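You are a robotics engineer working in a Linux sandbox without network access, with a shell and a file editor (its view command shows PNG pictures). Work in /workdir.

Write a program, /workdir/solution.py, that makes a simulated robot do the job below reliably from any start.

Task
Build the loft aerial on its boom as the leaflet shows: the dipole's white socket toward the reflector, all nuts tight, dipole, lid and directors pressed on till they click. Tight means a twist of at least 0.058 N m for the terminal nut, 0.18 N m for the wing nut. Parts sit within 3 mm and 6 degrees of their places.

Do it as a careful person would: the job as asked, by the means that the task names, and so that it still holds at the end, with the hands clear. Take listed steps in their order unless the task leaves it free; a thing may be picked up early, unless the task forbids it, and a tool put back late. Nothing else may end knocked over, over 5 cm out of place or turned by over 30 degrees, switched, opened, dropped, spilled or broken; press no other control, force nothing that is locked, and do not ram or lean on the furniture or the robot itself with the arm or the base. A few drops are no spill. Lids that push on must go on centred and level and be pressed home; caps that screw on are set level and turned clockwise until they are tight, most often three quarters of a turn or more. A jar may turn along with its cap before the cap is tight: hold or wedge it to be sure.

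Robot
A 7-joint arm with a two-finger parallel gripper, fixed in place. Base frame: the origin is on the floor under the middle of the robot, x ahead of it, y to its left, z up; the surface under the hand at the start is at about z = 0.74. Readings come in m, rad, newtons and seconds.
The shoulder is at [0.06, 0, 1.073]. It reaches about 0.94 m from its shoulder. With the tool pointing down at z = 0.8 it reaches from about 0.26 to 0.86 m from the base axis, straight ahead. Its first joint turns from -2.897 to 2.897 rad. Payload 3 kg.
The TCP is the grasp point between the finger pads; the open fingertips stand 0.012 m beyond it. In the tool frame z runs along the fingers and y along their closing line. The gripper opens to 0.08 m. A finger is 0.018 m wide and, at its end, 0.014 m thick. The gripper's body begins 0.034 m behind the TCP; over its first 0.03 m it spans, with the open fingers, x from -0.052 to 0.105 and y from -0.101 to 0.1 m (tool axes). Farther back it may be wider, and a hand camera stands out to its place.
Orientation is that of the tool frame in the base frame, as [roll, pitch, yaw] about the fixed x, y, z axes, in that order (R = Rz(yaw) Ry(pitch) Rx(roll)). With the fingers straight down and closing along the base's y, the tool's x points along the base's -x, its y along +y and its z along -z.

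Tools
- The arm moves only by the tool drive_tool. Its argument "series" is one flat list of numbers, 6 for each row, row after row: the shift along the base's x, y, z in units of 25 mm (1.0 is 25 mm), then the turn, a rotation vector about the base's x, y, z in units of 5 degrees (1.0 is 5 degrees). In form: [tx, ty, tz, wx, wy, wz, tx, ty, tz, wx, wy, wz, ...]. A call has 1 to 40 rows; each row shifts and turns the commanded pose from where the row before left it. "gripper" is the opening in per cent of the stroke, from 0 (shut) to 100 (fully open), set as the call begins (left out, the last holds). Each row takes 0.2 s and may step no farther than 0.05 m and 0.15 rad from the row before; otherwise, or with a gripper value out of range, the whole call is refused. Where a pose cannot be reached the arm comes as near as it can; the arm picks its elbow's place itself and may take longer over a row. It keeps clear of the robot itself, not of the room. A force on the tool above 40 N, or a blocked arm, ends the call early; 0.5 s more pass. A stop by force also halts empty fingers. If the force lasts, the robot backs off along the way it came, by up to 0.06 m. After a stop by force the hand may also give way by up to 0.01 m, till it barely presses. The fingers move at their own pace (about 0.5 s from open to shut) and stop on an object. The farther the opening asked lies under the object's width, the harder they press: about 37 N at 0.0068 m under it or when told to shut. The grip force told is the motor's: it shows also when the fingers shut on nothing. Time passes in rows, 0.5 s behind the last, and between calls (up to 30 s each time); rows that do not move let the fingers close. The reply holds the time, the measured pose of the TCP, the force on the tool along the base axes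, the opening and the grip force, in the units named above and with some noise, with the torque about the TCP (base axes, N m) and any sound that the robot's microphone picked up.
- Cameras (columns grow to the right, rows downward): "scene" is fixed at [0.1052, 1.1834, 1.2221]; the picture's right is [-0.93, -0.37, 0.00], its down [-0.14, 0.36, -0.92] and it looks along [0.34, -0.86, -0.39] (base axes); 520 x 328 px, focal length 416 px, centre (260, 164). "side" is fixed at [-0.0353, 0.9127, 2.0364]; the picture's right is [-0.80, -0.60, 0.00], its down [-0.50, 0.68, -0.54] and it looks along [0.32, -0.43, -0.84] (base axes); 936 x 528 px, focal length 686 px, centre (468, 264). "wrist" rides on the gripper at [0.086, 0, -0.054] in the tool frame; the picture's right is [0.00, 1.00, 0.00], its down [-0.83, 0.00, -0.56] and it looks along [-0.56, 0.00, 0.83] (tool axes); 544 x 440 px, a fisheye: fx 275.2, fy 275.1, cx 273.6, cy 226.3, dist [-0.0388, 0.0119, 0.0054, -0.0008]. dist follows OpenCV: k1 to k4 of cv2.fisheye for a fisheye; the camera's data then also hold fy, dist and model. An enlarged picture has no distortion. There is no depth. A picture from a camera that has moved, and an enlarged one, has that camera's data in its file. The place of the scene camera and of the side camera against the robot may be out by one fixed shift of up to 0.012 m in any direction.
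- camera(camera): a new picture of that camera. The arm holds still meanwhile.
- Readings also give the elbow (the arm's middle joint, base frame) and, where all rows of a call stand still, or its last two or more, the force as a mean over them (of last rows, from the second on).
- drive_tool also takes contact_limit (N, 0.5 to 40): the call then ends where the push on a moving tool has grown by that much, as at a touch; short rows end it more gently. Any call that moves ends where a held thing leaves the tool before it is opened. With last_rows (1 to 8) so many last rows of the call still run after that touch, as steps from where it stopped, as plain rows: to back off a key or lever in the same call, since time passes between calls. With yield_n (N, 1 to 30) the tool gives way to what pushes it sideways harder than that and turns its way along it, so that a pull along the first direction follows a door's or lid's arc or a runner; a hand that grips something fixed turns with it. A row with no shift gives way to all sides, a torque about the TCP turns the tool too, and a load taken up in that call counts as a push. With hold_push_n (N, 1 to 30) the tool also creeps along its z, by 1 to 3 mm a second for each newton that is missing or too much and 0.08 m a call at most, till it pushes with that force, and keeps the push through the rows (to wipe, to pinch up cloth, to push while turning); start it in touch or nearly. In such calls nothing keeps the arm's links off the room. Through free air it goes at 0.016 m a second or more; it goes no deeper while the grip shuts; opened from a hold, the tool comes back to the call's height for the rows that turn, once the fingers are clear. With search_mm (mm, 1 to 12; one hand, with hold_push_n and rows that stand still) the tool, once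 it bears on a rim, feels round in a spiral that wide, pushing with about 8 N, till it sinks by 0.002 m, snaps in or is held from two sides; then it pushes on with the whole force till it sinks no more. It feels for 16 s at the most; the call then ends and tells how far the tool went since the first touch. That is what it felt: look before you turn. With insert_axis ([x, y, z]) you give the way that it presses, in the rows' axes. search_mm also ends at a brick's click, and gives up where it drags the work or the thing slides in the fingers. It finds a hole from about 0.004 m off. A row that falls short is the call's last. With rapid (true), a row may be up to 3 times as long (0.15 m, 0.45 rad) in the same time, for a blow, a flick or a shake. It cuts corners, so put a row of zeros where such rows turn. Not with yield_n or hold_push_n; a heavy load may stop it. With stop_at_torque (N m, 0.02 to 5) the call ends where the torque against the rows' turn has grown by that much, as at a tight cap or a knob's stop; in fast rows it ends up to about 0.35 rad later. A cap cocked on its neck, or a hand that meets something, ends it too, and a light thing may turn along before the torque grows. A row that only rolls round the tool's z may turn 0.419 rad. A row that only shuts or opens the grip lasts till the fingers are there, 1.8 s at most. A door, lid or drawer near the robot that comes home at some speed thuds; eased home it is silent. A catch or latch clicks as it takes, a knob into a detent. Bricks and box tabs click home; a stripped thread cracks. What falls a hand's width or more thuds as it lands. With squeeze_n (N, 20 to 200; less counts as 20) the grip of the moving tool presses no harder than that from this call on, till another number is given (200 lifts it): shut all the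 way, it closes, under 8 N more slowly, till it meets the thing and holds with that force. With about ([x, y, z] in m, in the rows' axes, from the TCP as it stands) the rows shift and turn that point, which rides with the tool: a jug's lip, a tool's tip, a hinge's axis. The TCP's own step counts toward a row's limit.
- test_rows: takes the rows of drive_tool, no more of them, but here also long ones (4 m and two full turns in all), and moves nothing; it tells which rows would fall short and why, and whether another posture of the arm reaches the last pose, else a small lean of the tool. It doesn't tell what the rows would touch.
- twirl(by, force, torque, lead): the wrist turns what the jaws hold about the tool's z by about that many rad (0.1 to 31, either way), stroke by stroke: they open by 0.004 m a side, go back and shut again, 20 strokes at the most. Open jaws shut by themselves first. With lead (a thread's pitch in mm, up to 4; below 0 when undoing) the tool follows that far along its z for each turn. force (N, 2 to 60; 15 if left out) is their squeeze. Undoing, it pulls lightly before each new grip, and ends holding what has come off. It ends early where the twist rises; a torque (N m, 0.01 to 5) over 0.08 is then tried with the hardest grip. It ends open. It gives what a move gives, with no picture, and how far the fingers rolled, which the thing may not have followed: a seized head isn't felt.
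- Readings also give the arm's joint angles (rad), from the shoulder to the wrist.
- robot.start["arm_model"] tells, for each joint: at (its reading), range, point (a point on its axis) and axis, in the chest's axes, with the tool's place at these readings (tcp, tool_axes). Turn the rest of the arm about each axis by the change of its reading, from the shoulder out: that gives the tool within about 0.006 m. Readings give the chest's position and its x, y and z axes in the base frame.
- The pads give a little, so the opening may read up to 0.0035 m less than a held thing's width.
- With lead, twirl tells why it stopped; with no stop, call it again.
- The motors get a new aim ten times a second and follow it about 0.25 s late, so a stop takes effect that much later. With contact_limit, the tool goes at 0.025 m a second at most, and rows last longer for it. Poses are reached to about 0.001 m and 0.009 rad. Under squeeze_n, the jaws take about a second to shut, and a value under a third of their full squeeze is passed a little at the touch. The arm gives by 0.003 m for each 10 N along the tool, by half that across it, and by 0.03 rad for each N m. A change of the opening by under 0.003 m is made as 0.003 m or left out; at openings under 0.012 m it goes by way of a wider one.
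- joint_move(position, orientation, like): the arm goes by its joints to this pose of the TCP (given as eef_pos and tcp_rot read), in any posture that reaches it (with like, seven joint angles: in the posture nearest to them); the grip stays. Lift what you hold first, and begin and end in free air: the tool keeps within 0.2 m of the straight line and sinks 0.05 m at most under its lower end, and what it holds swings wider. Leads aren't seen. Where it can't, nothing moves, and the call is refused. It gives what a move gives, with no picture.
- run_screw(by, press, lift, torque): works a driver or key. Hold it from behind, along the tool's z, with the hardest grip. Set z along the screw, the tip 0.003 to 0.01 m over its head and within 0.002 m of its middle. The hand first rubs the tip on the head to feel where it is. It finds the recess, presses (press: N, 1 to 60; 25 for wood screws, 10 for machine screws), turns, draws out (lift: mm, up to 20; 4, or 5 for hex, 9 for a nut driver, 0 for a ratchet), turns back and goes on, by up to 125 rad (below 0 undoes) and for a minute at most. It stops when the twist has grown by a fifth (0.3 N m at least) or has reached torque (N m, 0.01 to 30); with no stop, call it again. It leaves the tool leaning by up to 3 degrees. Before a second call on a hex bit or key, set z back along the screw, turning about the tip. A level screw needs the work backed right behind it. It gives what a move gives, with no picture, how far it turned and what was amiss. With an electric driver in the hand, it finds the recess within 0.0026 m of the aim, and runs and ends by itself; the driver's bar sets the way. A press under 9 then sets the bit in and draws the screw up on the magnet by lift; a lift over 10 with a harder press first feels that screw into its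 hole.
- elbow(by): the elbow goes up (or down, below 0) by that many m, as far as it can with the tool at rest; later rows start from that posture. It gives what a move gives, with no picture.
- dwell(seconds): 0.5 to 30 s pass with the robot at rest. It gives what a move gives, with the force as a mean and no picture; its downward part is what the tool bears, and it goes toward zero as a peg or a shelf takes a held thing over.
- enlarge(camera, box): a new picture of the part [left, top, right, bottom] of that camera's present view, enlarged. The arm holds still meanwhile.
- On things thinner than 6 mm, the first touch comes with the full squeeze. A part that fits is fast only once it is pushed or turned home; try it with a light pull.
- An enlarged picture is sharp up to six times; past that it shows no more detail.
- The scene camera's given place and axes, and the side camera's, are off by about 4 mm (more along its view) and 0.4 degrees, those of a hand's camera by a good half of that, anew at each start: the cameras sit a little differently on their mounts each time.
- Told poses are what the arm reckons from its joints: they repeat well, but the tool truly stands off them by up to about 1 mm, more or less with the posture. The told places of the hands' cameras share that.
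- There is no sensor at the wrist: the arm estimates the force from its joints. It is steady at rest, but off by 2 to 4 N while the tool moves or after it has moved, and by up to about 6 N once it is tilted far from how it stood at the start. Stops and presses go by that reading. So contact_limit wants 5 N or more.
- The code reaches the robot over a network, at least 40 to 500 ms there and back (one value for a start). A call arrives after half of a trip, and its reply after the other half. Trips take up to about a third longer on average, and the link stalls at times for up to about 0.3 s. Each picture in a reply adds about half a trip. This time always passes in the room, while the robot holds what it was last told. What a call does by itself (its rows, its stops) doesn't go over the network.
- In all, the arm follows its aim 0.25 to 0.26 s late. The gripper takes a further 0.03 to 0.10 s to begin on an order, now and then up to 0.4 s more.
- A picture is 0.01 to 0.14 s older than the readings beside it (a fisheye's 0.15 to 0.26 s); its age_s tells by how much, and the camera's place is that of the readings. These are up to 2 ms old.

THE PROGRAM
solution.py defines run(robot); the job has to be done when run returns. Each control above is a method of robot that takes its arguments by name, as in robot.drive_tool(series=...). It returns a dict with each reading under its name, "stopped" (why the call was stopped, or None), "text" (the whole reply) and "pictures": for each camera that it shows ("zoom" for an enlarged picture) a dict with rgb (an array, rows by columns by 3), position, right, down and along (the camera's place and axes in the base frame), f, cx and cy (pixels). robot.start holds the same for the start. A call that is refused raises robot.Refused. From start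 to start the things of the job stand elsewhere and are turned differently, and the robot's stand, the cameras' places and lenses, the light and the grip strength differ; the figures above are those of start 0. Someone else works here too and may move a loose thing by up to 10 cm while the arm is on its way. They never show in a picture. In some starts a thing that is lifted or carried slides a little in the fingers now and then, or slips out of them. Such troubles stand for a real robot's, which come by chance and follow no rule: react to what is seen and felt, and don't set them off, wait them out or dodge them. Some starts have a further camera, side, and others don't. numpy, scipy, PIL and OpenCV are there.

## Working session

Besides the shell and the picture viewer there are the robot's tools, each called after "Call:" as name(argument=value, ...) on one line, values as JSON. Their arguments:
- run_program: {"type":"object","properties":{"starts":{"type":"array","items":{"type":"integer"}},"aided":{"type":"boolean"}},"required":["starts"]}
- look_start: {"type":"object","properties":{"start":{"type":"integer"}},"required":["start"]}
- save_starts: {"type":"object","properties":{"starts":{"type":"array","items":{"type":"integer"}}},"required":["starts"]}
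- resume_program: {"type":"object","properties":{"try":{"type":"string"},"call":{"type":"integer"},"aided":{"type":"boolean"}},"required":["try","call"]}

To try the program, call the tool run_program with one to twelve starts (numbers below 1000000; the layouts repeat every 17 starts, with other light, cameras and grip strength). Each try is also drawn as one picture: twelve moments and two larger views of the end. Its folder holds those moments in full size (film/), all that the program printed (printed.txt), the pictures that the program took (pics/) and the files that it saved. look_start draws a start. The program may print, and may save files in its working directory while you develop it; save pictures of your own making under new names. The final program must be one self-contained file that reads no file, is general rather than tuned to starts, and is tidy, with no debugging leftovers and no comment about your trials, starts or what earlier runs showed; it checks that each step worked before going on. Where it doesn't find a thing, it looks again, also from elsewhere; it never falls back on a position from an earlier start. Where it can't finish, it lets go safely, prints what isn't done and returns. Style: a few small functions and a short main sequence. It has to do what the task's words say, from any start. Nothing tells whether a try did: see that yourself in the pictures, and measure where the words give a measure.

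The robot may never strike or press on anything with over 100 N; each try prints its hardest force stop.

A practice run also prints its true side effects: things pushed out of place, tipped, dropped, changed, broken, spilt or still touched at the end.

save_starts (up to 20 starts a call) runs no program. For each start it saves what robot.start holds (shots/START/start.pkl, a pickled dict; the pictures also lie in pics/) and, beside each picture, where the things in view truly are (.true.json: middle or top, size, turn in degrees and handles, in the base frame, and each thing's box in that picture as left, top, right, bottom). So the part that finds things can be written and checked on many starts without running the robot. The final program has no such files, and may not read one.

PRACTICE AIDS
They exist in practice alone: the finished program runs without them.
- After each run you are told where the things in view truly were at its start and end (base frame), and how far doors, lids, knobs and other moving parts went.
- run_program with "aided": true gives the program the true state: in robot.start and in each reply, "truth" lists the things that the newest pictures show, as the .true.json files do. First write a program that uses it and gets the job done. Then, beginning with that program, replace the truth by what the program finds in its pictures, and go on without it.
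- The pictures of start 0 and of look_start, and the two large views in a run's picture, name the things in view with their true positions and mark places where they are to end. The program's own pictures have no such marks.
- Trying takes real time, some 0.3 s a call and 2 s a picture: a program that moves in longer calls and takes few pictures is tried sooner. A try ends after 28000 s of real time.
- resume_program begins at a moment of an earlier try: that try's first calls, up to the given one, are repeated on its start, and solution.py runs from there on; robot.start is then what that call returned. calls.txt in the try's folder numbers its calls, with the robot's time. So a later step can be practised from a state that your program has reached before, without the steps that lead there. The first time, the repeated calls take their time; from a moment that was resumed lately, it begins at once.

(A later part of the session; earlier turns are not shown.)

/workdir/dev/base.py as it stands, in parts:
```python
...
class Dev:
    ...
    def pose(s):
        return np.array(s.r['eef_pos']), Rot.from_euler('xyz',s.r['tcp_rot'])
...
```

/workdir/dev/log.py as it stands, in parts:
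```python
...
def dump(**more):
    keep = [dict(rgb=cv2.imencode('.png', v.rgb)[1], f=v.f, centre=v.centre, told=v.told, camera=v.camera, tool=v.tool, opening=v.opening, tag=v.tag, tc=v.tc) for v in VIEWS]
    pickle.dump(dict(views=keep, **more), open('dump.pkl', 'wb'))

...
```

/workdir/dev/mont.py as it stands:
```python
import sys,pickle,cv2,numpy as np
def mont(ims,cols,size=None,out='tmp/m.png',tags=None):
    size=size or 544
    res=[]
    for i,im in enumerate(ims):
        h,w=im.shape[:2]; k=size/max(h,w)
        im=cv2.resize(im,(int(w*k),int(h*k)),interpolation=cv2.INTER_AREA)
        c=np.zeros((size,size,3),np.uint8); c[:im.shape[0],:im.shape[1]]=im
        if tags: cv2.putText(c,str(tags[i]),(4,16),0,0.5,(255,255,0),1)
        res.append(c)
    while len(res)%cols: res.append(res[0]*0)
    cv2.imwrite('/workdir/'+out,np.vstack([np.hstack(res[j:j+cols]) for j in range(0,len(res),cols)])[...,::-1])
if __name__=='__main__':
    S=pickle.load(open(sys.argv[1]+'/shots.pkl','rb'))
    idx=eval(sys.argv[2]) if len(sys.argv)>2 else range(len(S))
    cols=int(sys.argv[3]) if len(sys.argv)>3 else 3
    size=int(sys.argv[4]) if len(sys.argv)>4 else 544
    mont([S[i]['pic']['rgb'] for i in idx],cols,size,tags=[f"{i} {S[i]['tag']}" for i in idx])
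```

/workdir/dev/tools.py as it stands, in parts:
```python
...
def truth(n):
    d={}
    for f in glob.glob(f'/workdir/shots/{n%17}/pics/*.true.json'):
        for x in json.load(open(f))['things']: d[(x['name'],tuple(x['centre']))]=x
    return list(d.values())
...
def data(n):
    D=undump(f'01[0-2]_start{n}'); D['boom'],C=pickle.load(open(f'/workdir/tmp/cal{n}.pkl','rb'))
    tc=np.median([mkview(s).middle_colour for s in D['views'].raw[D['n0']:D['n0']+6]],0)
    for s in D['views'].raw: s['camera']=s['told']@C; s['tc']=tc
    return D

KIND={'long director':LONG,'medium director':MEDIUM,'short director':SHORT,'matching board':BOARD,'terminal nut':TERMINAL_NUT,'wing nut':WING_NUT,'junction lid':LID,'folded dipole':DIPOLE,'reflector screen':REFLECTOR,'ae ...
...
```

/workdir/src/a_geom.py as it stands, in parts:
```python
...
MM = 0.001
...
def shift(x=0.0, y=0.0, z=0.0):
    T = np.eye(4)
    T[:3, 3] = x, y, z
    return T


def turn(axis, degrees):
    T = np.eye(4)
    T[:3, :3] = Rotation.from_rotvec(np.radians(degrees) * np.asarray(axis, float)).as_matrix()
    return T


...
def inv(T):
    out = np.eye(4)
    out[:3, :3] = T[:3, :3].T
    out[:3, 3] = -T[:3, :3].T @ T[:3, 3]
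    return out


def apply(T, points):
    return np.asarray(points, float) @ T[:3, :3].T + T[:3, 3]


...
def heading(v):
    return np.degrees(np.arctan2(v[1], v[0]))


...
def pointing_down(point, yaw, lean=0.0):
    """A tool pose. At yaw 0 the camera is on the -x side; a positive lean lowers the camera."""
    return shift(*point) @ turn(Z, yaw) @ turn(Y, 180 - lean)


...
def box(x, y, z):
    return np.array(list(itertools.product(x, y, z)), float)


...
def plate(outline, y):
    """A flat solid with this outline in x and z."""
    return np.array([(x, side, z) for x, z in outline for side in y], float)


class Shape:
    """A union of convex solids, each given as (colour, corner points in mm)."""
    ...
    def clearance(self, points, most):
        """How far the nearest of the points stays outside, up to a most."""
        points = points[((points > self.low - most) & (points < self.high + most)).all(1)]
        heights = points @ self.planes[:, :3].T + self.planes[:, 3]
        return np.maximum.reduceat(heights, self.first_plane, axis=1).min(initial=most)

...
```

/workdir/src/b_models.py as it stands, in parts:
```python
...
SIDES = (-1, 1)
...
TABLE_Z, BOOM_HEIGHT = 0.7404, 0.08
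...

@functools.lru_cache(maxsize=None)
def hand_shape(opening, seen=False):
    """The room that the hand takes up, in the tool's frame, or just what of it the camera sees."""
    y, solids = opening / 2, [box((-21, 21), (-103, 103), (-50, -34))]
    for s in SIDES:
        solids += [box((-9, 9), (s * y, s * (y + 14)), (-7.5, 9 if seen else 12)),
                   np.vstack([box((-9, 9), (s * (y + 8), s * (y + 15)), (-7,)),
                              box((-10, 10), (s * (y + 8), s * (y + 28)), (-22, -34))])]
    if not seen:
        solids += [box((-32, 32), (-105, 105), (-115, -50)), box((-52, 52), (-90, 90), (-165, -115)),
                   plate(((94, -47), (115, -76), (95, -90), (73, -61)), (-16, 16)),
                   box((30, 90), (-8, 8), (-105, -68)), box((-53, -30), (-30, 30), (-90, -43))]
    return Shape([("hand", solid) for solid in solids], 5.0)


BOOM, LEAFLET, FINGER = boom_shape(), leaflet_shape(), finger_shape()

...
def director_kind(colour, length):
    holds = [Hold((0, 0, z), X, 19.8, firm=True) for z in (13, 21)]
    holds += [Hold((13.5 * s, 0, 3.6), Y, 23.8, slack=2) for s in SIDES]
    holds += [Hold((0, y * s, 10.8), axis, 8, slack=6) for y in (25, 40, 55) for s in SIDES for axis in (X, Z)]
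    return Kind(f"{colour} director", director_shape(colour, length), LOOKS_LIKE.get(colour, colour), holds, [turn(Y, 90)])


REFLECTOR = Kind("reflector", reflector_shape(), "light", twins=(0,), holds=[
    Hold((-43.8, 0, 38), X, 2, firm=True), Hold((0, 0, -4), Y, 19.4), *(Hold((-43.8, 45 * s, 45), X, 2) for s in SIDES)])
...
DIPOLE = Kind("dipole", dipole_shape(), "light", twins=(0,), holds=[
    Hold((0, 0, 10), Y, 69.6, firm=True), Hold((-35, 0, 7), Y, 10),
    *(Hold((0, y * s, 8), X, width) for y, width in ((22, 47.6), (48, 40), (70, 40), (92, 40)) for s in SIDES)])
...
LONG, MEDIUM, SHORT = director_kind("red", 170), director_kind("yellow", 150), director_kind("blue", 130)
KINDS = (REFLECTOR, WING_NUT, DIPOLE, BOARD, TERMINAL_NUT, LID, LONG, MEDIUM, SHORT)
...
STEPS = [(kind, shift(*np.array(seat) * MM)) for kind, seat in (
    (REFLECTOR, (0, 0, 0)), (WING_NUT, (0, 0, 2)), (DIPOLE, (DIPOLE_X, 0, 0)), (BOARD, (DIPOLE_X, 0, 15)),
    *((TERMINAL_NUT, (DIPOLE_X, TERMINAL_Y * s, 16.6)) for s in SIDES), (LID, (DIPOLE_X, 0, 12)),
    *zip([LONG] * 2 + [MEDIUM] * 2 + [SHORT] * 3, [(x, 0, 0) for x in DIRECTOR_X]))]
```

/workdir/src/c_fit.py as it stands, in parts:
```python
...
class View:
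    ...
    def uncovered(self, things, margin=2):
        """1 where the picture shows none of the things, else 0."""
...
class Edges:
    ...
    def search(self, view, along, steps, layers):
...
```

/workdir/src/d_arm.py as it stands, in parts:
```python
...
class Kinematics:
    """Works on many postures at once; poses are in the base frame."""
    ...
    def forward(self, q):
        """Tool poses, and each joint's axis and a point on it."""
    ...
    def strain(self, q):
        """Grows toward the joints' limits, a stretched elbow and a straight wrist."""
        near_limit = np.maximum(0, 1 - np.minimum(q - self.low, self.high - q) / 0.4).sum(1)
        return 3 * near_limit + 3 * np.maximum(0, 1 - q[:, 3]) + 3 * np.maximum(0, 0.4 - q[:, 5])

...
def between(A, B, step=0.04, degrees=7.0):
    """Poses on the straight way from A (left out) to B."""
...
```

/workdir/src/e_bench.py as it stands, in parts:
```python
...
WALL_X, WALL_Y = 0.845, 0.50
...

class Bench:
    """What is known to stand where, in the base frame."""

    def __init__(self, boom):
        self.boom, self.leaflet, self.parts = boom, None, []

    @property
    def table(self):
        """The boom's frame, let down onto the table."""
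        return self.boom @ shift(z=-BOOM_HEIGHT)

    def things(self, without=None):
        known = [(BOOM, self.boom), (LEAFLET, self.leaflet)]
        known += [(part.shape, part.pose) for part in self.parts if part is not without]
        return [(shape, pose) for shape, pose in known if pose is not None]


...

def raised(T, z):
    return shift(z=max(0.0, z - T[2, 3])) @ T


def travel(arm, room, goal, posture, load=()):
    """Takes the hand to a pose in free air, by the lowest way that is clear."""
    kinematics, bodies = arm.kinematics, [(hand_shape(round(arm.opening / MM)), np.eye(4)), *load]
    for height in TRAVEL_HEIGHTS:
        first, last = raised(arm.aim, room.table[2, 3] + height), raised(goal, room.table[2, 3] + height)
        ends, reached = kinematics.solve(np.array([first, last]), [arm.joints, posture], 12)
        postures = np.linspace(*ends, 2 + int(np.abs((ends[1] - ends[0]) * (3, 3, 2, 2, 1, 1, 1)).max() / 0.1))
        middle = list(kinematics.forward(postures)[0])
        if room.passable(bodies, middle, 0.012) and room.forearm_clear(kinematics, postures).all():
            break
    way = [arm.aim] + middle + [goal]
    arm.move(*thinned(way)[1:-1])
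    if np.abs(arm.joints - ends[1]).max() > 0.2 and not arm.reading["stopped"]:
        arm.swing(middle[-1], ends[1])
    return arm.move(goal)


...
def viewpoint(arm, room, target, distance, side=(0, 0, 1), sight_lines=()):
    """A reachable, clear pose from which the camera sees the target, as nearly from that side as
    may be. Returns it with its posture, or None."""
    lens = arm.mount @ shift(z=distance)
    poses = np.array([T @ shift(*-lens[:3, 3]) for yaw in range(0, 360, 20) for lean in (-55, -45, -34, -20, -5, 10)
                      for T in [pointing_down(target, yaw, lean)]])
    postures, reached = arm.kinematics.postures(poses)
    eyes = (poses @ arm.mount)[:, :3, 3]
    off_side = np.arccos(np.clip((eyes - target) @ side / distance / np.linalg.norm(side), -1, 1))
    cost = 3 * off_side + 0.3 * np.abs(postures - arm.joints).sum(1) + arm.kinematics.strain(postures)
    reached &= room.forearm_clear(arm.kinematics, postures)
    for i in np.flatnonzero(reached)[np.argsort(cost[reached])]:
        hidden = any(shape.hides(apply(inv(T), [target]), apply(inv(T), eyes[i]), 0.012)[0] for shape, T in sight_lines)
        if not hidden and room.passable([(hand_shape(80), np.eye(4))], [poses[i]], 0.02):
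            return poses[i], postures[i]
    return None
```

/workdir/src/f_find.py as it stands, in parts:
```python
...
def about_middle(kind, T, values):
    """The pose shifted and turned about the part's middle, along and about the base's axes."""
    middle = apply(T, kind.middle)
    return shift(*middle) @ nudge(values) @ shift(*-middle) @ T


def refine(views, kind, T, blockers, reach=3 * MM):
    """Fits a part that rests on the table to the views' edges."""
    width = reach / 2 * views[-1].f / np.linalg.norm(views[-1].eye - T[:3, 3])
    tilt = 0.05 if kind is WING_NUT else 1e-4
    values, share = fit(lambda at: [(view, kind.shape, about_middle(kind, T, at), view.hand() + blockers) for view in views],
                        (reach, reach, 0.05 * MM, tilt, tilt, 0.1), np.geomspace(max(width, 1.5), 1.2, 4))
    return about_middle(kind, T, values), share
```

```bash
cd /workdir; python3 - <<'E'
s=open('src/b_models.py').read()
a=s.index('@functools.lru_cache'); b=s.index('BOOM, LEAFLET, FINGER =')
s=s[:a]+'''@functools.lru_cache(maxsize=None)
def hand_shape(opening, seen=False):
    """The room that the hand takes up, in the tool's frame, or just what of it the camera sees."""
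    y, solids = opening / 2, [box((-21, 21), (-103, 103), (-50, -34.5))]
    for s in SIDES:
        solids += [box((-9, 9), (s * y, s * (y + 15)), (-7.5, 9 if seen else 12)),
                   np.vstack([box((-9, 9), (s * y, s * (y + 15)), (-4,)),
                              box((-10, 10), (s * (y + 8), s * (y + (32 if seen else 25.5))), (-22, -34))])]
    if not seen:
        solids += [box((-32, 32), (-105, 105), (-115, -50)), box((-52, 52), (-90, 90), (-165, -115)),
                   plate(((94, -47), (115, -76), (95, -90), (73, -61)), (-16, 16)),
                   box((30, 90), (-8, 8), (-105, -68)), box((-53, -30), (-30, 30), (-90, -43))]
    return Shape([("hand", solid) for solid in solids], 20.0)


'''+s[b:]
s=s.replace("for z in (13, 21)]","for z in (13, 23)]")
open('src/b_models.py','w').write(s)

s=open('src/e_bench.py').read()
a=s.index('class Bench:'); b=s.index('def raised')
s=s[:a]+'''class Part:
    """A part's pose is None while it is not known."""

    def __init__(self, kind, pose=None):
        self.kind, self.shape, self.pose, self.mounted = kind, kind.shape, pose, False


class Bench:
    """What is known to stand where, in the base frame. Part n is meant for step n."""

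    def __init__(self, boom):
        self.boom, self.leaflet, self.parts = boom, None, [Part(kind) for kind, _ in STEPS]

    @property
    def table(self):
        """The boom's frame, let down onto the table."""
        return self.boom @ shift(z=-BOOM_HEIGHT)

    def seat(self, part):
        return self.boom @ STEPS[self.parts.index(part)][1]

    def things(self, without=None):
        known = [(BOOM, self.boom), (LEAFLET, self.leaflet)]
        known += [(part.shape, part.pose) for part in self.parts if part is not without]
        return [(shape, pose) for shape, pose in known if pose is not None]

    def to_come(self, part=None):
        """The parts not yet mounted, at their seats; with a part, only those of the steps before it."""
        earlier = self.parts[:self.parts.index(part)] if part else self.parts
        return [(other.shape, self.seat(other)) for other in earlier if not other.mounted]


class Room:
    """Tells how much room the hand, its load and the forearm have among some things."""

    def __init__(self, table, things):
        self.table, self.to_table = table, inv(table)
        self.cloud = np.vstack([apply(pose, shape.cloud) for shape, pose in things])
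        self.tree = cKDTree(self.cloud)

    def over_table(self, shape, T):
        return apply(self.to_table @ T, shape.corners)[:, 2].min()

    def around(self, shape, T, most=0.02):
        to_walls = ((WALL_X, WALL_Y) - apply(self.to_table @ T, shape.corners)[:, :2]).min()
        return min(to_walls, shape.clearance(apply(inv(T), self.cloud), most))

    def forearm_clear(self, kinematics, postures):
        joints = kinematics.forward(postures)[2]
        spots = np.stack([joints[:, 6], joints[:, 5], 0.7 * joints[:, 5] + 0.3 * joints[:, 3], joints[:, 3]], 1)
        x, y, z = apply(self.to_table, spots).transpose(2, 0, 1)
        return (np.minimum.reduce([WALL_X - x, WALL_Y - y, z, self.tree.query(spots)[0]]) > 0.08).all(1)

    def passable(self, bodies, poses, margin):
        """Whether the bodies, each a shape with its pose in the tool, keep a margin at all the tool's poses."""
        return all(self.around(shape, T @ held, margin) >= margin for T in poses for shape, held in bodies)


'''+s[b:]
s=s.replace("if room.passable(bodies, middle, 0.012) and room.forearm_clear(kinematics, postures).all():","""lowest = min(room.over_table(shape, T @ held) for T in middle for shape, held in bodies)
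        if lowest > 0.008 and room.passable(bodies, middle, 0.012) and room.forearm_clear(kinematics, postures).all():""")
s=s.replace("""        if not hidden and room.passable([(hand_shape(80), np.eye(4))], [poses[i]], 0.02):""","""        if not hidden and room.passable([(hand_shape(80), np.eye(4))], [poses[i], shift(z=0.05) @ poses[i]], 0.02):""")
open('src/e_bench.py','w').write(s)
E
cat > src/g_plan.py <<'E'


# ---------------------------------------------------------------- choosing grasps and places

STANDOFF, TIP_GAP = 0.035, 0.7 * MM
FREE_X, FREE_Y = (-0.36, 0.76), (-0.195, 0.26)


class Station:
    """A pose of the tool at the table, with the arm's posture and the way from there into free air."""

    def __init__(self, tool, posture, way):
        self.tool, self.posture, self.way = tool, posture, way


class Grasp:
    """A hold with the tool's pose in the part's frame, and the opening to come and go with."""

    def __init__(self, hold, tool, cost):
        self.hold, self.tool, self.cost, self.opening = hold, tool, cost, None

    def bodies(self, part):
        return [(hand_shape(round(self.opening / MM)), np.eye(4)), (part.shape, inv(self.tool))]


def upright(T, degrees=20):
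    return T[2, 2] > np.cos(np.radians(degrees))


def stood_up(pose, axis, tilt):
    """The pose turned about a level axis till the part stands upright but for a tilt."""
    angle = np.degrees(np.arctan2(np.cross(pose[:3, 2], Z) @ axis, pose[2, 2]))
    return turn(axis, angle - np.sign(angle) * min(tilt, abs(angle))) @ pose


def set_on(room, shape, T):
    return shift(z=-room.over_table(shape, T)) @ T


def rough_grasps(room, part, pose, leans, twists=(0,)):
    """All the ways of putting the hand to the part's holds that clear the table and the part itself."""
    for hold, side, lean, twist in itertools.product(part.kind.holds, SIDES, leans, twists):
        across, hand = side * pose[:3, :3] @ hold.axis, hand_shape(round(hold.width / MM) + 2)
        if abs(across[2]) < 0.3:
            tool = pointing_down(apply(pose, hold.point), heading(across) - 90, lean)
            rise = max(0.0, TIP_GAP - room.over_table(hand, tool))
            tool = shift(z=rise) @ tool
            if rise <= hold.slack and hand.clearance(apply(inv(tool) @ pose, part.shape.cloud), MM) > 0:
                yield Grasp(hold, inv(pose) @ tool, abs(lean) / 40 + np.linalg.norm((hold.point - part.kind.middle)[:2]) / 0.04)


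def way_out(room, tool, bodies, margin, sideways=True):
    """The shortest clear way from a pose at the table to one with open air above, or None."""
    if not room.passable(bodies, [tool], margin):
        return None
    steps = [np.zeros(3)]
    steps += [length * turn(Z, angle)[:3, :3] @ room.table[:3, 0] for length in (0.03, 0.06, 0.1, 0.15) * sideways
              for angle in (90, 270, 45, 135, 225, 315, 0, 180)]
    for step in steps:
        low = shift(z=4 * MM) @ tool
        way = [low, shift(*step) @ low, shift(*step + STANDOFF * Z) @ tool]
        if (room.passable(bodies, between(shift(*step + 0.16 * Z) @ tool, way[1], 0.015), margin)
                and room.passable(bodies, between(way[1], low, 0.01), margin)):
            return way
    return None


def reachable(kinematics, room, tools):
    """Postures for the tool's poses and the cost of each, infinite if it is not to be had."""
    postures, reached = kinematics.postures(np.array(tools).reshape(-1, 4, 4))
    reached &= room.forearm_clear(kinematics, postures)
    return postures, np.where(reached, kinematics.strain(postures), np.inf)


def pickups(kinematics, room, part, pose, grasps, margin, sideways=True):
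    """Those of the grasps that can be made and left with the part, best first, each with its station."""
    if not grasps:
        return
    postures, costs = reachable(kinematics, room, [pose @ grasp.tool for grasp in grasps])
    costs += [grasp.cost for grasp in grasps]
    for i in np.argsort(costs)[:np.isfinite(costs).sum()]:
        grasp, tool = grasps[i], pose @ grasps[i].tool
        grasp.opening = min(0.08, grasp.hold.width + 0.006 + 1.5 * margin)
        hand, load = grasp.bodies(part)
        way = way_out(room, tool, [hand], margin, sideways)
        if way and room.passable([load], between(way[0], way[1], 0.01) + between(way[1], shift(z=0.12) @ way[2], 0.01), 0.5 * MM):
            yield grasp, Station(tool, postures[i], way)
E
cat > tmp/a.py <<'E'
exec(open('/workdir/dev/tools.py').read())
print(len(BOOM.cloud),len(LEAFLET.cloud),[len(k.shape.cloud) for k in KINDS],[len(k.shape.planes) for k in KINDS], len(hand_shape(30).planes))
D=data(204); print(D['start'].keys()); print([ (x['name'],x['yaw'],x['tilt'],x['centre'],x['size']) for x in D['truth'] if 'leaf' in x['name']])
E
python3 tmp/a.py; cat dev/t_close.py
```

```text
2785 5389 [1392, 670, 3454, 1020, 488, 1558, 1438, 1341, 1231] [142, 50, 226, 80, 68, 6, 38, 38, 38] 70
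dict_keys(['stopped', 'text', 'time', 'eef_pos', 'tcp_rot', 'contact_force', 'wrist_torque', 'gripper_width', 'grip_force', 'joint angles', 'elbow', 'chest position', 'chest axes', 'truth', 'arm_model'])
[('aerial leaflet', -95.0, 0, [0.687, 0.34, 0.873], [0.42, 0.193, 0.265])]
exec(open('/workdir/dev/tools.py').read())
R={};ims=[];tags=[]
for n in eval(sys.argv[1]):
    D=data(n); V=D['views']; bench=Bench(D['boom'])
    for i in range(D['n1']+6,len(V)):
        v=V[i]; x=v.tag; kind=KIND[x['name']]; t=time.time()
        s=search(v,v.uncovered(bench.things()+v.hand()),bench.table,kind,np.array(x['centre'])+[0.004,-0.005,0],0.015)
        T,share=refine([v],kind,s.pose,bench.things())
        d,tilt=err(kind,T,x); d0,_=err(kind,s.pose,x)
        ax=T[:3,0] if kind in(WING_NUT,TERMINAL_NUT) else np.cross(T[:3,1],Z)
        dy=(heading(ax)-x['yaw']+90)%180-90
        if kind is TERMINAL_NUT and tilt<45: dy=0
        R.setdefault(kind.name,[]).append([s.quality,s.in_sight,share,np.hypot(*d0[:2]),np.hypot(*d[:2]),abs(dy),time.time()-t])
        if np.hypot(*d[:2])>2.2 or abs(tilt-x['tilt'])>25 or abs(dy)>4 or s.quality<0.35 or share<0.5:
            print(n,i,kind.name,round(s.quality,2),round(s.in_sight,2),round(share,2),d.round(1),round(tilt),x['tilt'],round(dy,1))
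            c=v.project(apply(T,kind.middle)).astype(int); r=int(kind.radius*v.f/0.2*1.1)+20
            ims.append(draw(v,[(kind.shape,T,[])],k=2)[max(0,2*(c[1]-r)):2*(c[1]+r),max(0,2*(c[0]-r)):2*(c[0]+r)]); tags.append(f'{n} {i}')
print('quality insight share d0 d dyaw time: min / median / max')
for k,a in R.items(): print(k.ljust(16),np.min(a,0).round(2)[:3],np.median(a,0).round(2),np.max(a,0).round(1)[3:])
if ims: mont(ims[:18],6,320,tags=tags)
```

```bash
cd /workdir; python3 - <<'E'
s=open('src/e_bench.py').read()
a=s.index('    def to_come(');b=s.index('class Room:')
s=s[:a]+'''    def room(self, without=None):
        return Room(self.table, self.things(without))

    def room_ahead(self, part):
        """The room as it will be when the part's step comes."""
        earlier = self.parts[:self.parts.index(part)]
        later = [(other.shape, other.pose) for other in self.parts[len(earlier) + 1:] if other.pose is not None]
        return Room(self.table, self.things()[:2] + later + [(other.shape, self.seat(other)) for other in earlier])


'''+s[b:]
open('src/e_bench.py','w').write(s)
E
cat > src/g_plan.py <<'E'


# ---------------------------------------------------------------- choosing grasps and places

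STANDOFF, TIP_GAP, MARGINS = 0.035, 0.7 * MM, (7 * MM, 3 * MM)
FREE_X, FREE_Y = (-0.285, 0.76), (-0.195, 0.26)
CARRY_LEANS, STAND_LEANS = (0, -20, 15, -35, 30, -50), (-52, -48, 30, 34)


class Station:
    """A pose of the tool at the work, with the arm's posture and the way from there into free air."""

    def __init__(self, tool, posture, way):
        self.tool, self.posture, self.way = tool, posture, way


class Grasp:
    """A hold with the tool's pose in the part's frame, and the opening to come and go with."""

    def __init__(self, hold, tool, cost, margin):
        self.hold, self.tool, self.cost, self.margin = hold, tool, cost, margin
        self.opening = min(0.08, hold.width + 0.004 + 1.2 * margin)
        self.hand = hand_shape(round(self.opening / MM))


def upright(T, degrees=20):
    return T[2, 2] > np.cos(np.radians(degrees))


def set_on(room, shape, T):
    return shift(z=-room.over_table(shape, T)) @ T


def grasps_at(room, part, pose, leans, margin, holds=None):
    """The ways of putting the hand to the part's holds that clear the table and the part itself."""
    grasps = []
    for hold, side, lean in itertools.product(holds or part.kind.holds, SIDES, leans):
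        across, hand = side * pose[:3, :3] @ hold.axis, hand_shape(round(hold.width / MM) + 2)
        if abs(across[2]) < 0.3:
            tool = pointing_down(apply(pose, hold.point), heading(across) - 90, lean)
            rise = max(0.0, TIP_GAP - room.over_table(hand, tool))
            tool = inv(pose) @ shift(z=rise) @ tool
            if rise <= hold.slack and hand.clearance(apply(inv(tool), part.shape.cloud), MM) > 0:
                off_middle = np.linalg.norm((hold.point - part.kind.middle)[:2])
                grasps.append(Grasp(hold, tool, abs(lean) / 40 + off_middle / 0.04 + rise / 0.01, margin))
    return grasps


def way_out(room, tool, bodies, margin, sideways):
    """The shortest clear way from a pose at the work to one with open air above, or None."""
    if not room.passable(bodies[:1], [tool], margin):
        return None
    steps = [length * room.table[:3, :3] @ turn(Z, angle)[:3, 0] for length in (0.03, 0.06, 0.1, 0.15) * sideways
             for angle in (90, 270, 45, 135, 225, 315, 0, 180)]
    for step in [np.zeros(3)] + steps:
        way = [shift(*offset) @ tool for offset in (4 * MM * Z, step + 4 * MM * Z, step + STANDOFF * Z)]
        poses = between(shift(z=0.13) @ way[2], way[1], 0.012) + between(way[1], way[0], 0.01)
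        if room.passable(bodies[:1], poses, margin) and room.passable(bodies[1:], poses, 0.5 * MM):
            return way
    return None


def reachable(kinematics, room, tools, costs=0.0):
    """Index and posture for those of the tool's poses that the arm can take, the easiest first."""
    if len(tools):
        postures, reached = kinematics.postures(np.array(tools))
        reached &= room.forearm_clear(kinematics, postures)
        costs = np.where(reached, kinematics.strain(postures) + costs, np.inf)
        yield from ((i, postures[i]) for i in np.argsort(costs) if costs[i] < np.inf)


def pickups(kinematics, room, part, pose, grasps, sideways=True):
    """Those of the grasps that can be made and left with the part, best first, each with its station."""
    for i, posture in reachable(kinematics, room, [pose @ g.tool for g in grasps], [g.cost for g in grasps]):
        grasp, tool = grasps[i], pose @ grasps[i].tool
        way = way_out(room, tool, [(grasp.hand, np.eye(4)), (part.shape, inv(grasp.tool))], grasp.margin, sideways)
        if way:
            yield grasp, Station(tool, posture, way)


def plan_mount(kinematics, bench, room, part, pose, margin):
    """A firm grasp for an upright part with its stations at the table and at the seat, or None."""
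    firm = [hold for hold in part.kind.holds if hold.firm]
    for grasp, source in pickups(kinematics, room, part, pose, grasps_at(room, part, pose, [0], margin, firm) * bool(upright(pose))):
        tools = [bench.seat(part) @ twin @ grasp.tool for twin in part.kind.twins]
        hand = [(hand_shape(round(grasp.hold.width / MM) + 3), np.eye(4))]
        for i, posture in reachable(kinematics, room, tools):
            way = way_out(room, tools[i], hand, MM, False)
            if way:
                return grasp, source, Station(tools[i], posture, way)
    return None


def stand_ups(room, part, pose, margin):
    """Grasps by which a lying part can be turned nearly upright, each with its pose as it is set
    down and as it then settles."""
    found = {}
    for grasp in grasps_at(room, part, pose, STAND_LEANS, margin):
        axis = (pose @ grasp.tool)[:3, 1]
        angle = np.degrees(np.arctan2(np.cross(pose[:3, 2], Z) @ axis, pose[2, 2]))
        for tilt in (4, 8, 12) * (abs(axis @ pose[:3, 2]) < 0.3):
            tipped = set_on(room, part.shape, turn(axis, angle - np.sign(angle) * tilt) @ pose)
            tool = tipped @ grasp.tool
            fingertips = apply(room.to_table @ tool, box((-0.009, 0.009), (0,), (0.012,)))[:, 2].min()
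            rise = max(0.0, TIP_GAP - fingertips)
            tool = inv(tipped) @ shift(z=rise) @ tool
            if rise <= grasp.hold.slack and room.over_table(grasp.hand, tipped @ tool) > TIP_GAP - 1e-5:
                settled = set_on(room, part.shape, about_middle(part.kind, tipped, np.r_[0, 0, 0, axis * np.radians(np.sign(angle) * tilt)]))
                found[Grasp(grasp.hold, tool, grasp.cost + tilt / 8, margin)] = tipped, settled
                break
    return found


def places(room, part, pose, near):
    """Moves of a pose to free places on the table, by a shift and a turn about the upright; the
    roomier and the nearer to a point come first."""
    cell, local, middle = 0.005, apply(room.to_table, room.cloud), apply(pose, part.kind.middle)
    xs, ys = (np.arange(low, high, cell) for low, high in (FREE_X, FREE_Y))
    taken = np.histogram2d(*local[:, :2].T, bins=(xs, ys))[0] > 0
    free = cv2.distanceTransform(np.uint8(~taken), cv2.DIST_L2, 3) * cell
    spots = np.stack(np.meshgrid(xs[::4], ys[::4], [0.0]), -1).reshape(-1, 3)
    footprint = apply(pose, part.shape.cloud[::len(part.shape.cloud) // 60]) - middle
    found = []
    for yaw in range(-180, 180, 20):
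        cells = (spots[:, None, :2] + apply(turn(Z, yaw), footprint @ room.table[:3, :3])[:, :2] - (xs[0], ys[0])) / cell
        gaps = cv2.remap(free, *np.float32(cells.T[::-1].transpose(0, 2, 1)), cv2.INTER_NEAREST).min(1)
        points = apply(room.table, spots)
        costs = np.maximum(0, 0.05 - gaps) / 0.015 + np.linalg.norm(points - near, axis=1) / 0.25 + abs(yaw) / 240
        costs += np.maximum(0, np.abs(np.linalg.norm(points[:, :2], axis=1) - 0.56) - 0.14) / 0.05
        found += [(cost, yaw, *point[:2]) for cost, point in zip(costs[gaps > 0.015], points[gaps > 0.015])]
    for cost, yaw, x, y in sorted(found):
        yield cost, shift(x, y) @ turn(Z, yaw) @ shift(*-middle[:2])


def plan_shift(kinematics, room, part, turns, leads_on):
    """A grasp with its stations for taking the part to a place from which the work leads on, and
    the part's pose there; or None. Turns maps each grasp to poses as in stand_ups."""
    for grasp, source in itertools.islice(pickups(kinematics, room, part, part.pose, list(turns)), 5):
        (tipped, settled), chances = turns[grasp], 25
        moves = places(room, part, settled, source.way[-1][:3, 3])
        for _ in range(8):
            batch = list(itertools.islice(moves, 400))
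            tools = [move @ tipped @ grasp.tool for _, move in batch]
            for i, posture in reachable(kinematics, room, tools, [cost for cost, _ in batch]):
                way = chances and way_out(room, tools[i], [(grasp.hand, np.eye(4))], MARGINS[0] + 3 * MM, False)
                if way and leads_on(batch[i][1] @ settled):
                    return grasp, source, Station(tools[i], posture, way), batch[i][1] @ settled
                chances -= bool(way)
    return None


def plan_preparation(kinematics, bench, part):
    """The next move toward the part's standing upright where it can be taken for mounting."""
    room, ahead, pose = bench.room(part), bench.room_ahead(part), part.pose

    def mountable(T):
        return plan_mount(kinematics, bench, ahead, part, T, MARGINS[0] + 2 * MM)

    def raisable(T):
        return any(pickups(kinematics, room, part, T, list(stand_ups(room, part, T, MARGINS[0] + 2 * MM)), False))

    def options():
        for margin in MARGINS * (not upright(pose)):
            yield stand_ups(room, part, pose, margin), mountable
        for margin in MARGINS:
            grasps = grasps_at(room, part, pose, CARRY_LEANS, margin)
            yield dict.fromkeys(grasps, (pose, pose)), mountable if upright(pose) else raisable

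    return next(filter(None, (plan_shift(kinematics, room, part, *option) for option in options())), None)


def stays_in_reach(kinematics, bench, part):
    """Whether the part can still be lifted straight up when its step comes."""
    ahead = bench.room_ahead(part)
    return any(pickups(kinematics, ahead, part, part.pose, grasps_at(ahead, part, part.pose, CARRY_LEANS, MARGINS[0]), False))
E
cat > dev/mkposes.py <<'E'
exec(open('/workdir/dev/tools.py').read())
out={}
for n in range(204,221):
    D=data(n); V=D['views']; bench=Bench(D['boom']); L=[]
    for i in range(D['n1']+6,len(V)):
        v=V[i]; x=v.tag; kind=KIND[x['name']]
        s=search(v,v.uncovered(bench.things()+v.hand()),bench.table,kind,np.array(x['centre']),0.008)
        T,share=refine([v],kind,s.pose,bench.things()); L.append((kind.name,T))
    lf=[x for x in truth(n)+D['truth'] if 'aerial leaf' in x['name']][0]
    leaf=shift(*lf['centre'][:2],TABLE_Z)@turn(Z,lf['yaw']+90)@shift(-0.0965)
    out[n%17]=dict(boom=D['boom'],parts=L,leaflet=leaf,start=D['start'])
    print(n,len(L),apply(inv(bench.table),leaf[:3,3]).round(3),round(heading((inv(bench.table)@leaf)[:3,0])))
pickle.dump(out,open('/workdir/tmp/layouts.pkl','wb'))
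E
python3 dev/mkposes.py
cat > dev/t_plan.py <<'E'
exec(open('/workdir/dev/tools.py').read())
LAY=pickle.load(open('/workdir/tmp/layouts.pkl','rb'))
def make(n):
    L=LAY[n]; b=Bench(L['boom']); b.leaflet=L['leaflet']
    for name,T in L['parts']:
        next(p for p in b.parts if p.kind.name==name and p.pose is None).pose=T
    return b,Kinematics(L['start'])
def lean(T): return round(np.degrees(np.arcsin(-T[2,0])))
def prep(kin,b,p,out,tag):
    r=plan_preparation(kin,b,p)
    if not r: out.append(f'!!{tag}FAIL {p.kind.name} {apply(inv(b.table),p.pose[:3,3])[:2].round(3)} up={upright(p.pose)}'); return False
    g,s,d,T=r
    side=np.linalg.norm((s.way[1]-s.way[0])[:3,3])
    out.append(f"{tag}{p.kind.name[:3]}{b.parts.index(p)}({lean(s.tool)}>{lean(d.tool)}{' h%d'%p.kind.holds.index(g.hold)}{' side%d'%(side*1000) if side>0 else ''}{' tight' if g.margin<0.005 else ''})")
    p.pose=T; return True
def sim(n,rng=None):
    b,kin=make(n); out=[]; t=time.time(); ok=True
    if rng is not None:
        for p in rng.choice(b.parts,4,replace=False):
            for _ in range(50):
                a=rng.uniform(0,2*np.pi); d=rng.uniform(0.03,0.1); T=about_middle(p.kind,p.pose,np.r_[d*np.cos(a),d*np.sin(a),0,0,0,rng.normal(0,0.3)])
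                q=apply(inv(b.table)@T,p.shape.corners)
                if b.room(p).around(p.shape,T)>0.008 and q[:,1].min()>-0.21 and q[:,1].max()<0.3 and np.linalg.norm(T[:2,3])<max(0.9,np.linalg.norm(p.pose[:2,3])): p.pose=T; break
    for k,p in enumerate(b.parts):
        if p.kind in (REFLECTOR,DIPOLE,LONG,MEDIUM,SHORT) and k in (0,2,7):
            for o in b.parts[k+1:]:
                if not stays_in_reach(kin,b,o): prep(kin,b,o,out,'early:')
        for _ in range(4):
            m=next(filter(None,(plan_mount(kin,b,b.room(p),p,p.pose,mg) for mg in MARGINS)),None)
            if m: break
            if not prep(kin,b,p,out,''): break
        if not m: ok=False; out.append('!!NOMOUNT '+p.kind.name)
        p.pose=b.seat(p); p.mounted=True
    return ok,out,time.time()-t
if __name__=='__main__':
    for n in eval(sys.argv[1]):
        ok,out,t=sim(n%17,np.random.default_rng(n) if n>=17 else None)
        print(n,ok,len(out),round(t),' '.join(o for o in out if len(sys.argv)>2 or '!!' in o),flush=True)
E
python3 dev/t_plan.py "[0,1,13]" v
```

```text
204 14 [ 0.116  0.171 -0.   ] 85
205 14 [0.174 0.213 0.   ] 90
206 14 [ 0.206  0.224 -0.   ] 101
207 14 [0.171 0.22  0.   ] 87
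208 14 [0.143 0.231 0.   ] 78
209 14 [0.195 0.168 0.   ] 90
210 14 [0.125 0.214 0.   ] 96
211 14 [0.269 0.184 0.   ] 90
212 14 [0.231 0.204 0.   ] 96
213 14 [0.231 0.168 0.   ] 89
214 14 [ 0.244  0.226 -0.   ] 92
215 14 [ 0.11   0.204 -0.   ] 84
216 14 [ 0.146  0.225 -0.   ] 95
217 14 [0.302 0.183 0.   ] 79
218 14 [ 0.194  0.23  -0.   ] 94
219 14 [ 0.168  0.231 -0.   ] 96
220 14 [0.169 0.217 0.   ] 87Traceback (most recent call last):
  File "/workdir/dev/t_plan.py", line 37, in <module>
    ok,out,t=sim(n%17,np.random.default_rng(n) if n>=17 else None)
             ~~~^^^^^^^^^^^^^^^^^^^^^^^^^^^^^^^^^^^^^^^^^^^^^^^^^^
  File "/workdir/dev/t_plan.py", line 27, in sim
    if not stays_in_reach(kin,b,o): prep(kin,b,o,out,'early:')
                                    ~~~~^^^^^^^^^^^^^^^^^^^^^^
  File "/workdir/dev/t_plan.py", line 10, in prep
    r=plan_preparation(kin,b,p)
  File "/workdir/src/g_plan.py", line 169, in plan_preparation
    return next(filter(None, (plan_shift(kinematics, room, part, *option) for option in options())), None)
  File "/workdir/src/g_plan.py", line 169, in <genexpr>
    return next(filter(None, (plan_shift(kinematics, room, part, *option) for option in options())), None)
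                                                                                        ~~~~~~~^^
  File "/workdir/src/g_plan.py", line 164, in options
    yield stand_ups(room, part, pose, margin), mountable
          ~~~~~~~~~^^^^^^^^^^^^^^^^^^^^^^^^^^
  File "/workdir/src/g_plan.py", line 101, in stand_ups
    for tilt in (4, 8, 12) * (abs(axis @ pose[:3, 2]) < 0.3):
                ~~~~~~~~~~~^~~~~~~~~~~~~~~~~~~~~~~~~~~~~~~~~
TypeError: can't multiply sequence by non-int of type 'numpy.bool'
```

```bash
cd /workdir; python3 - <<'E'
s=open('src/g_plan.py').read()
s=s.replace("""        for tilt in (4, 8, 12) * (abs(axis @ pose[:3, 2]) < 0.3):
            tipped = set_on(room, part.shape, turn(axis, angle - np.sign(angle) * tilt) @ pose)
            tool""","""        for tilt in (4, 8, 12) if abs(axis @ pose[:3, 2]) < 0.3 else ():
            tipped, settled = (set_on(room, part.shape, about_middle(part.kind, pose, np.r_[0, 0, 0, axis * np.radians(by)]))
                               for by in (angle - np.sign(angle) * tilt, angle))
            tool""")
s=s.replace("""                settled = set_on(room, part.shape, about_middle(part.kind, tipped, np.r_[0, 0, 0, axis * np.radians(np.sign(angle) * tilt)]))
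""","")
open('src/g_plan.py','w').write(s)
E
python3 dev/t_plan.py "[0,1,13]" v
```

```text
0 False 26 38 !!early:FAIL wing nut [0.061 0.124] up=False !!early:FAIL dipole [-0.014 -0.014] up=True !!early:FAIL terminal nut [0.208 0.031] up=False early:red7(-20>-20 h5 side30) early:blu13(-20>-20 h11) ref0(15>15 h1) !!FAIL wing nut [0.061 0.124] up=False !!NOMOUNT wing nut !!early:FAIL terminal nut [0.208 0.031] up=False early:blu13(30>-52 h2) !!FAIL dipole [-0.014 -0.014] up=True !!NOMOUNT dipole !!FAIL terminal nut [0.321 0.081] up=False !!NOMOUNT terminal nut !!FAIL terminal nut [0.208 0.031] up=False !!NOMOUNT terminal nut lid6(15>15 h3) red7(30>30 h2) red7(30>30 h2) red7(30>30 h2) red7(30>30 h2) !!NOMOUNT red director red8(30>-52 h2) yel10(-20>-20 h5) yel10(30>-52 h2) blu11(-35>-35 h3)
1 False 28 87 early:dip2(-50>-50 h9) !!early:FAIL matching board [0.205 0.042] up=True !!early:FAIL lid [0.089 0.066] up=True early:red8(0>0 h5 side29) early:blu13(0>0 h9) ref0(15>15 h0) win1(0>0 h1) win1(0>0 h1) win1(0>0 h1) win1(0>0 h1) !!NOMOUNT wing nut !!early:FAIL matching board [0.205 0.042] up=True !!early:FAIL lid [0.089 0.066] up=True early:blu13(0>0 h5) !!FAIL matching board [0.205 0.042] up=True !!NOMOUNT matching board ter4(-48>34 h6) ter5(34>-48 h6) !!FAIL lid [0.089 0.066] up=True !!NOMOUNT lid !!FAIL red director [0.588 0.139] up=True !!NOMOUNT red director red8(30>-52 h2) yel9(-35>-35 h2) yel9(30>-52 h2) yel10(30>-52 h2 tight) blu11(-52>34 h2) blu13(-52>34 h2)
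13 False 36 78 !!early:FAIL dipole [-0.09  -0.005] up=True !!early:FAIL matching board [ 0.224 -0.08 ] up=True early:ter5(0>0 h7) early:lid6(0>0 h1) !!early:FAIL red director [0.686 0.173] up=False !!early:FAIL red director [ 0.352 -0.066] up=False !!early:FAIL blue director [0.245 0.062] up=False ref0(30>30 h3) win1(0>0 h1) win1(0>0 h1) win1(0>0 h1) win1(0>0 h1) !!NOMOUNT wing nut !!early:FAIL matching board [ 0.224 -0.08 ] up=True !!early:FAIL red director [0.686 0.173] up=False !!early:FAIL red director [ 0.352 -0.066] up=False !!early:FAIL blue director [0.245 0.062] up=False !!FAIL dipole [-0.09  -0.005] up=True !!NOMOUNT dipole !!FAIL matching board [ 0.224 -0.08 ] up=True !!NOMOUNT matching board ter4(0>0 h6) ter4(30>-48 h6) ter5(15>15 h7) ter5(30>-48 h6) !!early:FAIL red director [ 0.352 -0.066] up=False !!early:FAIL blue director [0.245 0.062] up=False !!FAIL red director [0.686 0.173] up=False !!NOMOUNT red director !!FAIL red director [ 0.352 -0.066] up=False !!NOMOUNT red director yel9(30>-52 h2) yel10(30>-52 h2) blu12(-52>34 h2) !!FAIL blue director [0.245 0.062] up=False !!NOMOUNT blue director
```

```bash
cd /workdir; cat > tmp/a.py <<'E'
__name__='x'
exec(open('/workdir/dev/t_plan.py').read())
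def why(n,idx,leans=CARRY_LEANS):
    b,kin=make(n); p=b.parts[idx]; room=b.room(p); L=inv(b.table)@p.pose
    print('==',n,p.kind.name,L[:3,3].round(3),'x',L[:3,0].round(2),'z',L[:3,2].round(2),'dist',np.linalg.norm(p.pose[:2,3]).round(2))
    gs=grasps_at(room,p,p.pose,leans,0.003); R=dict(reachable(kin,room,[p.pose@g.tool for g in gs]))
    print(' '.join(f"h{p.kind.holds.index(g.hold)}/{lean(p.pose@g.tool)}:{'R' if i in R else '-'}{room.around(g.hand,p.pose@g.tool)*1000:.0f}" for i,g in enumerate(gs)))
    print('standups',[(lean(p.pose@g.tool),lean(t[0]@g.tool)) for g,t in stand_ups(room,p,p.pose,0.003).items()])
    return b,kin,p,room
why(0,1,STAND_LEANS); why(1,1,STAND_LEANS); why(1,7); why(0,2); why(0,7)
b,kin,p,room=why(0,0,[0])
print(room.over_table(p.shape,p.pose))
E
python3 tmp/a.py
```

```text
== 0 wing nut [0.061 0.124 0.007] x [ 0.92 -0.39  0.  ] z [-0.39 -0.92  0.03] dist 0.68
h1/-52:--25 h1/-48:--25 h1/30:--10 h1/34:--11 h1/-52:--25 h1/-48:--25 h1/30:--9 h1/34:--17 h2/-52:--24 h2/-48:--18 h2/-52:--27 h2/-48:--27
standups [(30, -51), (34, -51), (-52, 33), (-48, 33)]
== 1 wing nut [ 0.058 -0.179  0.006] x [-0.11  0.99  0.  ] z [0.99 0.11 0.06] dist 0.47
h1/-52:-20 h1/-48:R20 h1/30:R11 h1/34:R4 h1/-52:-20 h1/-48:R20 h1/30:R20 h1/34:R20 h2/-52:-1 h2/-48:R8 h2/-52:-20 h2/-48:-20
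standups [(30, -49), (34, -49), (-52, 31), (-48, 35)]
== 1 red director [0.588 0.139 0.012] x [-0.11  0.99  0.  ] z [-0. -0.  1.] dist 0.76
h0/0:R20 h0/-20:R20 h0/15:R20 h0/-35:R20 h0/30:R20 h0/0:R20 h0/-20:R20 h0/15:R20 h0/-35:R20 h0/30:R20 h1/0:R20 h1/-20:R20 h1/15:R20 h1/-35:R20 h1/30:R20 h1/0:R20 h1/-20:R20 h1/15:R20 h1/-35:R20 h1/30:R20 h2/0:R20 h2/-20:R20 h2/-35:R16 h2/-50:-7 h2/0:R20 h2/15:R20 h2/30:R4 h3/0:R20 h3/15:R20 h3/30:-17 h3/0:R20 h3/-20:R19 h3/-35:-10 h3/-50:--3 h4/0:R20 h4/-20:R20 h4/15:R20 h4/0:R20 h4/-20:R20 h4/15:R20 h6/0:R20 h6/-20:R20 h6/15:R20 h6/0:R20 h6/-20:R20 h6/15:R20 h8/0:R20 h8/-20:R20 h8/15:R20 h8/-35:R20 h8/30:R20 h8/0:R20 h8/-20:R20 h8/15:R20 h8/-35:R20 h8/-50:-16 h10/0:R20 h10/-20:R20 h10/15:R20 h10/-35:R14 h10/-50:R7 h10/0:R20 h10/-20:R20 h10/15:R20 h10/-35:R20 h10/30:R5 h12/0:R20 h12/-20:R20 h12/15:R20 h12/30:R20 h12/0:R20 h12/-20:R20 h12/15:R20 h12/-35:-19 h12/-50:-17 h14/0:R20 h14/-20:R20 h14/15:R20 h14/-35:R11 h14/-50:-7 h14/0:R20 h14/-20:R20 h14/15:R18 h14/30:R5
standups [(30, 26), (34, 30), (30, 34), (34, 38), (30, 26), (34, 30), (30, 34), (34, 38), (30, 34), (30, 26), (34, 30), (-52, -48), (-48, -44), (30, 26), (34, 30), (-52, -48), (-48, -44), (-52, -56), (-48, -52), (30, 34), (30, 26), (34, 30), (-52, -48), (-48, -44), (-48, -52), (30, 34)]
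== 0 dipole [-0.014 -0.014  0.012] x [0.46 0.89 0.  ] z [-0. -0.  1.] dist 0.63
h0/0:--16 h0/-20:--10 h0/15:--22 h0/0:--16 h0/-20:--22 h0/15:--10 h1/0:--11 h1/15:--17 h1/0:--11 h1/15:--6 h2/0:--19 h2/-20:--23 h2/15:--16 h2/-35:--27 h2/30:--24 h2/0:--19 h2/-20:--18 h2/15:--23 h2/-35:--27 h3/0:--10 h3/-20:--17 h3/15:--25 h3/-35:--16 h3/0:--11 h3/-20:--27 h3/15:--16 h3/-35:--27 h3/30:--17 h4/0:--11 h4/-20:--19 h4/15:--20 h4/0:--10 h4/-20:--21 h4/15:--16 h5/0:--10 h5/-20:--8 h5/15:--16 h5/0:--11 h5/-20:--19 h5/15:--9 h5/30:--5 h6/0:--14 h6/-20:--18 h6/15:--16 h6/30:--24 h6/0:--14 h6/-20:--18 h6/15:--16 h6/-35:--26 h6/-50:--29 h7/0:--10 h7/-20:-4 h7/15:--16 h7/-35:-15 h7/-50:-17 h7/0:--11 h7/-20:--19 h7/15:--9 h7/30:-0 h8/0:--14 h8/-20:--19 h8/15:--16 h8/30:--24 h8/0:--14 h8/-20:--20 h8/15:--17 h8/-35:--25 h8/-50:--22 h9/0:--9 h9/-20:R14 h9/15:--9 h9/-35:-20 h9/-50:-4 h9/0:--11 h9/-20:--15 h9/15:-0 h9/30:R12
standups [(30, 26), (30, 34), (30, 34), (30, 26), (34, 30), (-52, -48), (-48, -44), (30, 34), (30, 26), (34, 30), (-52, -48), (-48, -44), (30, 34)]
== 0 red director [ 0.517 -0.03   0.01 ] x [ 0.  0. -1.] z [0.26 0.97 0.  ] dist 0.39
h2/30:R-8 h2/-35:--8 h2/-50:--11 h5/0:R18 h5/-20:-8 h5/15:R11 h5/0:R-12 h5/-20:R9 h5/15:--8 h7/0:--11 h7/-20:--18 h7/15:--1 h7/0:--12 h7/-20:-10 h7/15:--12 h9/0:R18 h9/-20:-11 h9/15:R13 h9/-35:-0 h9/30:R6 h9/0:R-4 h9/-20:R11 h9/15:R-8 h9/-35:R4 h9/-50:--4 h11/0:--11 h11/-20:--22 h11/15:--11 h11/-35:--30 h11/-50:--30 h11/0:--10 h11/-20:-9 h11/15:--21 h11/-35:R4 h11/30:--30 h13/0:R18 h13/-20:R11 h13/15:R13 h13/-35:-4 h13/30:R6 h13/0:R8 h13/-20:R11 h13/15:R-5 h13/-35:R4 h13/-50:--5 h15/0:--17 h15/-20:--25 h15/15:--11 h15/-35:--30 h15/-50:--30 h15/0:--17 h15/-20:--3 h15/15:--24 h15/-35:-4 h15/30:--27
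standups [(30, -52), (34, -52), (-52, 34), (-48, 34)]
== 0 reflector [-0.235  0.038  0.04 ] x [ 0.96 -0.29  0.  ] z [-0.  0.  1.] dist 0.84
h0/0:-20 h0/0:-20 h1/0:-20 h2/0:-20 h2/0:-20 h3/0:-20 h3/0:-20
standups [(30, 26), (34, 30), (-52, -48), (-48, -44), (30, 26), (34, 30), (30, 34), (34, 38)]
2.0426112843502375e-07
```

```bash
cd /workdir; cat > tmp/a.py <<'E'
__name__='x'
exec(open('/workdir/dev/t_plan.py').read())
b,kin=make(1)
for idx in range(9):
    p=b.parts[idx]; room=b.room_ahead(p)
    for hold in [h for h in p.kind.holds if h.firm][:2]:
        tool=b.seat(p)@pointing_down(hold.point,heading(hold.axis)-90)
        hand=hand_shape(round(hold.width/MM)+3)
        print(p.kind.name,hold.point*1000,[round(room.around(hand,shift(z=z)@tool)*1000,1) for z in (0,0.004,0.02,0.1)], hand_shape(round(hold.width/MM)+2).clearance(apply(inv(inv(b.seat(p))@tool),p.shape.cloud),0.01))
E
python3 tmp/a.py
```

```text
reflector [-43.8   0.   38. ] [np.float64(20.0), np.float64(20.0), np.float64(20.0), np.float64(20.0)] 0.0009999999999999298
wing nut [ 0.   0.  15.5] [np.float64(4.6), np.float64(5.5), np.float64(15.0), np.float64(20.0)] 0.0010999999999999977
dipole [ 0.  0. 10.] [np.float64(20.0), np.float64(20.0), np.float64(20.0), np.float64(20.0)] 0.0011999999999999858
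matching board [ 0.  0. 15.] [np.float64(3.0), np.float64(7.0), np.float64(14.0), np.float64(20.0)] 0.0009999999999999966
terminal nut [ 0.   0.  24.7] [np.float64(5.0), np.float64(5.0), np.float64(20.0), np.float64(20.0)] 0.0007999999999999978
terminal nut [ 0.   0.  24.7] [np.float64(0.7), np.float64(4.7), np.float64(20.0), np.float64(20.0)] 0.0008143452143013537
terminal nut [ 0.   0.  24.7] [np.float64(5.0), np.float64(5.0), np.float64(20.0), np.float64(20.0)] 0.0007999999999999978
terminal nut [ 0.   0.  24.7] [np.float64(0.7), np.float64(4.7), np.float64(17.3), np.float64(20.0)] 0.0008143452143013537
lid [ 0.  0. 22.] [np.float64(7.0), np.float64(9.5), np.float64(18.5), np.float64(20.0)] 0.00106825041338314
red director [ 0.  0. 13.] [np.float64(-0.8), np.float64(-0.8), np.float64(5.9), np.float64(20.0)] 0.0009855264799999916
red director [ 0.  0. 23.] [np.float64(0.8), np.float64(2.8), np.float64(9.7), np.float64(20.0)] 0.001099999999999995
red director [ 0.  0. 13.] [np.float64(1.0), np.float64(5.0), np.float64(13.6), np.float64(20.0)] 0.0009855264799999916
red director [ 0.  0. 23.] [np.float64(10.1), np.float64(10.7), np.float64(14.3), np.float64(20.0)] 0.001099999999999995
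```

```bash
cd /workdir; sed -i 's/way = way_out(room, tools\[i\], hand, MM, False)/way = way_out(room, tools[i], hand, 0.3 * MM, False)/' src/g_plan.py; cat > tmp/a.py <<'E'
__name__='x'
exec(open('/workdir/dev/t_plan.py').read())
b,kin=make(1); p=b.parts[1]; room=b.room(p); ahead=b.room_ahead(p)
su=stand_ups(room,p,p.pose,0.007)
for g,s in pickups(kin,room,p,p.pose,list(su)):
    t,se=su[g]; print(lean(s.tool),se[:3,2],se[2,3]); 
    c,m=next(places(room,p,se,s.way[-1][:3,3])); T=m@se
    print(c,apply(inv(b.table),T[:3,3]),plan_mount(kin,b,ahead,p,T,0.009))
    gs=grasps_at(ahead,p,T,[0],0.009,p.kind.holds[:1]); print(len(gs),len(list(pickups(kin,ahead,p,T,gs))))
    for g in gs:
        tools=[b.seat(p)@tw@g.tool for tw in p.kind.twins]; print(kin.postures(np.array(tools)), list(reachable(kin,ahead,tools)))
    break
E
python3 tmp/a.py
```

```text
-48 [-0.     -0.0001  1.    ] 0.7403750818690892
0.20214461989230323 [ 0.075 -0.175  0.   ] None
2 2
(array([[ 1.3675,  0.5858,  0.0135,  1.8734, -0.0116,  0.6823, -0.9683],
       [ 1.9634,  0.7087, -0.6312,  1.8455,  0.5785,  0.7792,  1.8073]]), array([ True,  True])) []
(array([[ 1.9633,  0.7086, -0.631 ,  1.8456,  0.5786,  0.7791,  1.8072],
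       [ 1.3675,  0.5858,  0.0135,  1.8733, -0.0117,  0.6825, -0.9682]]), array([ True,  True])) []
```

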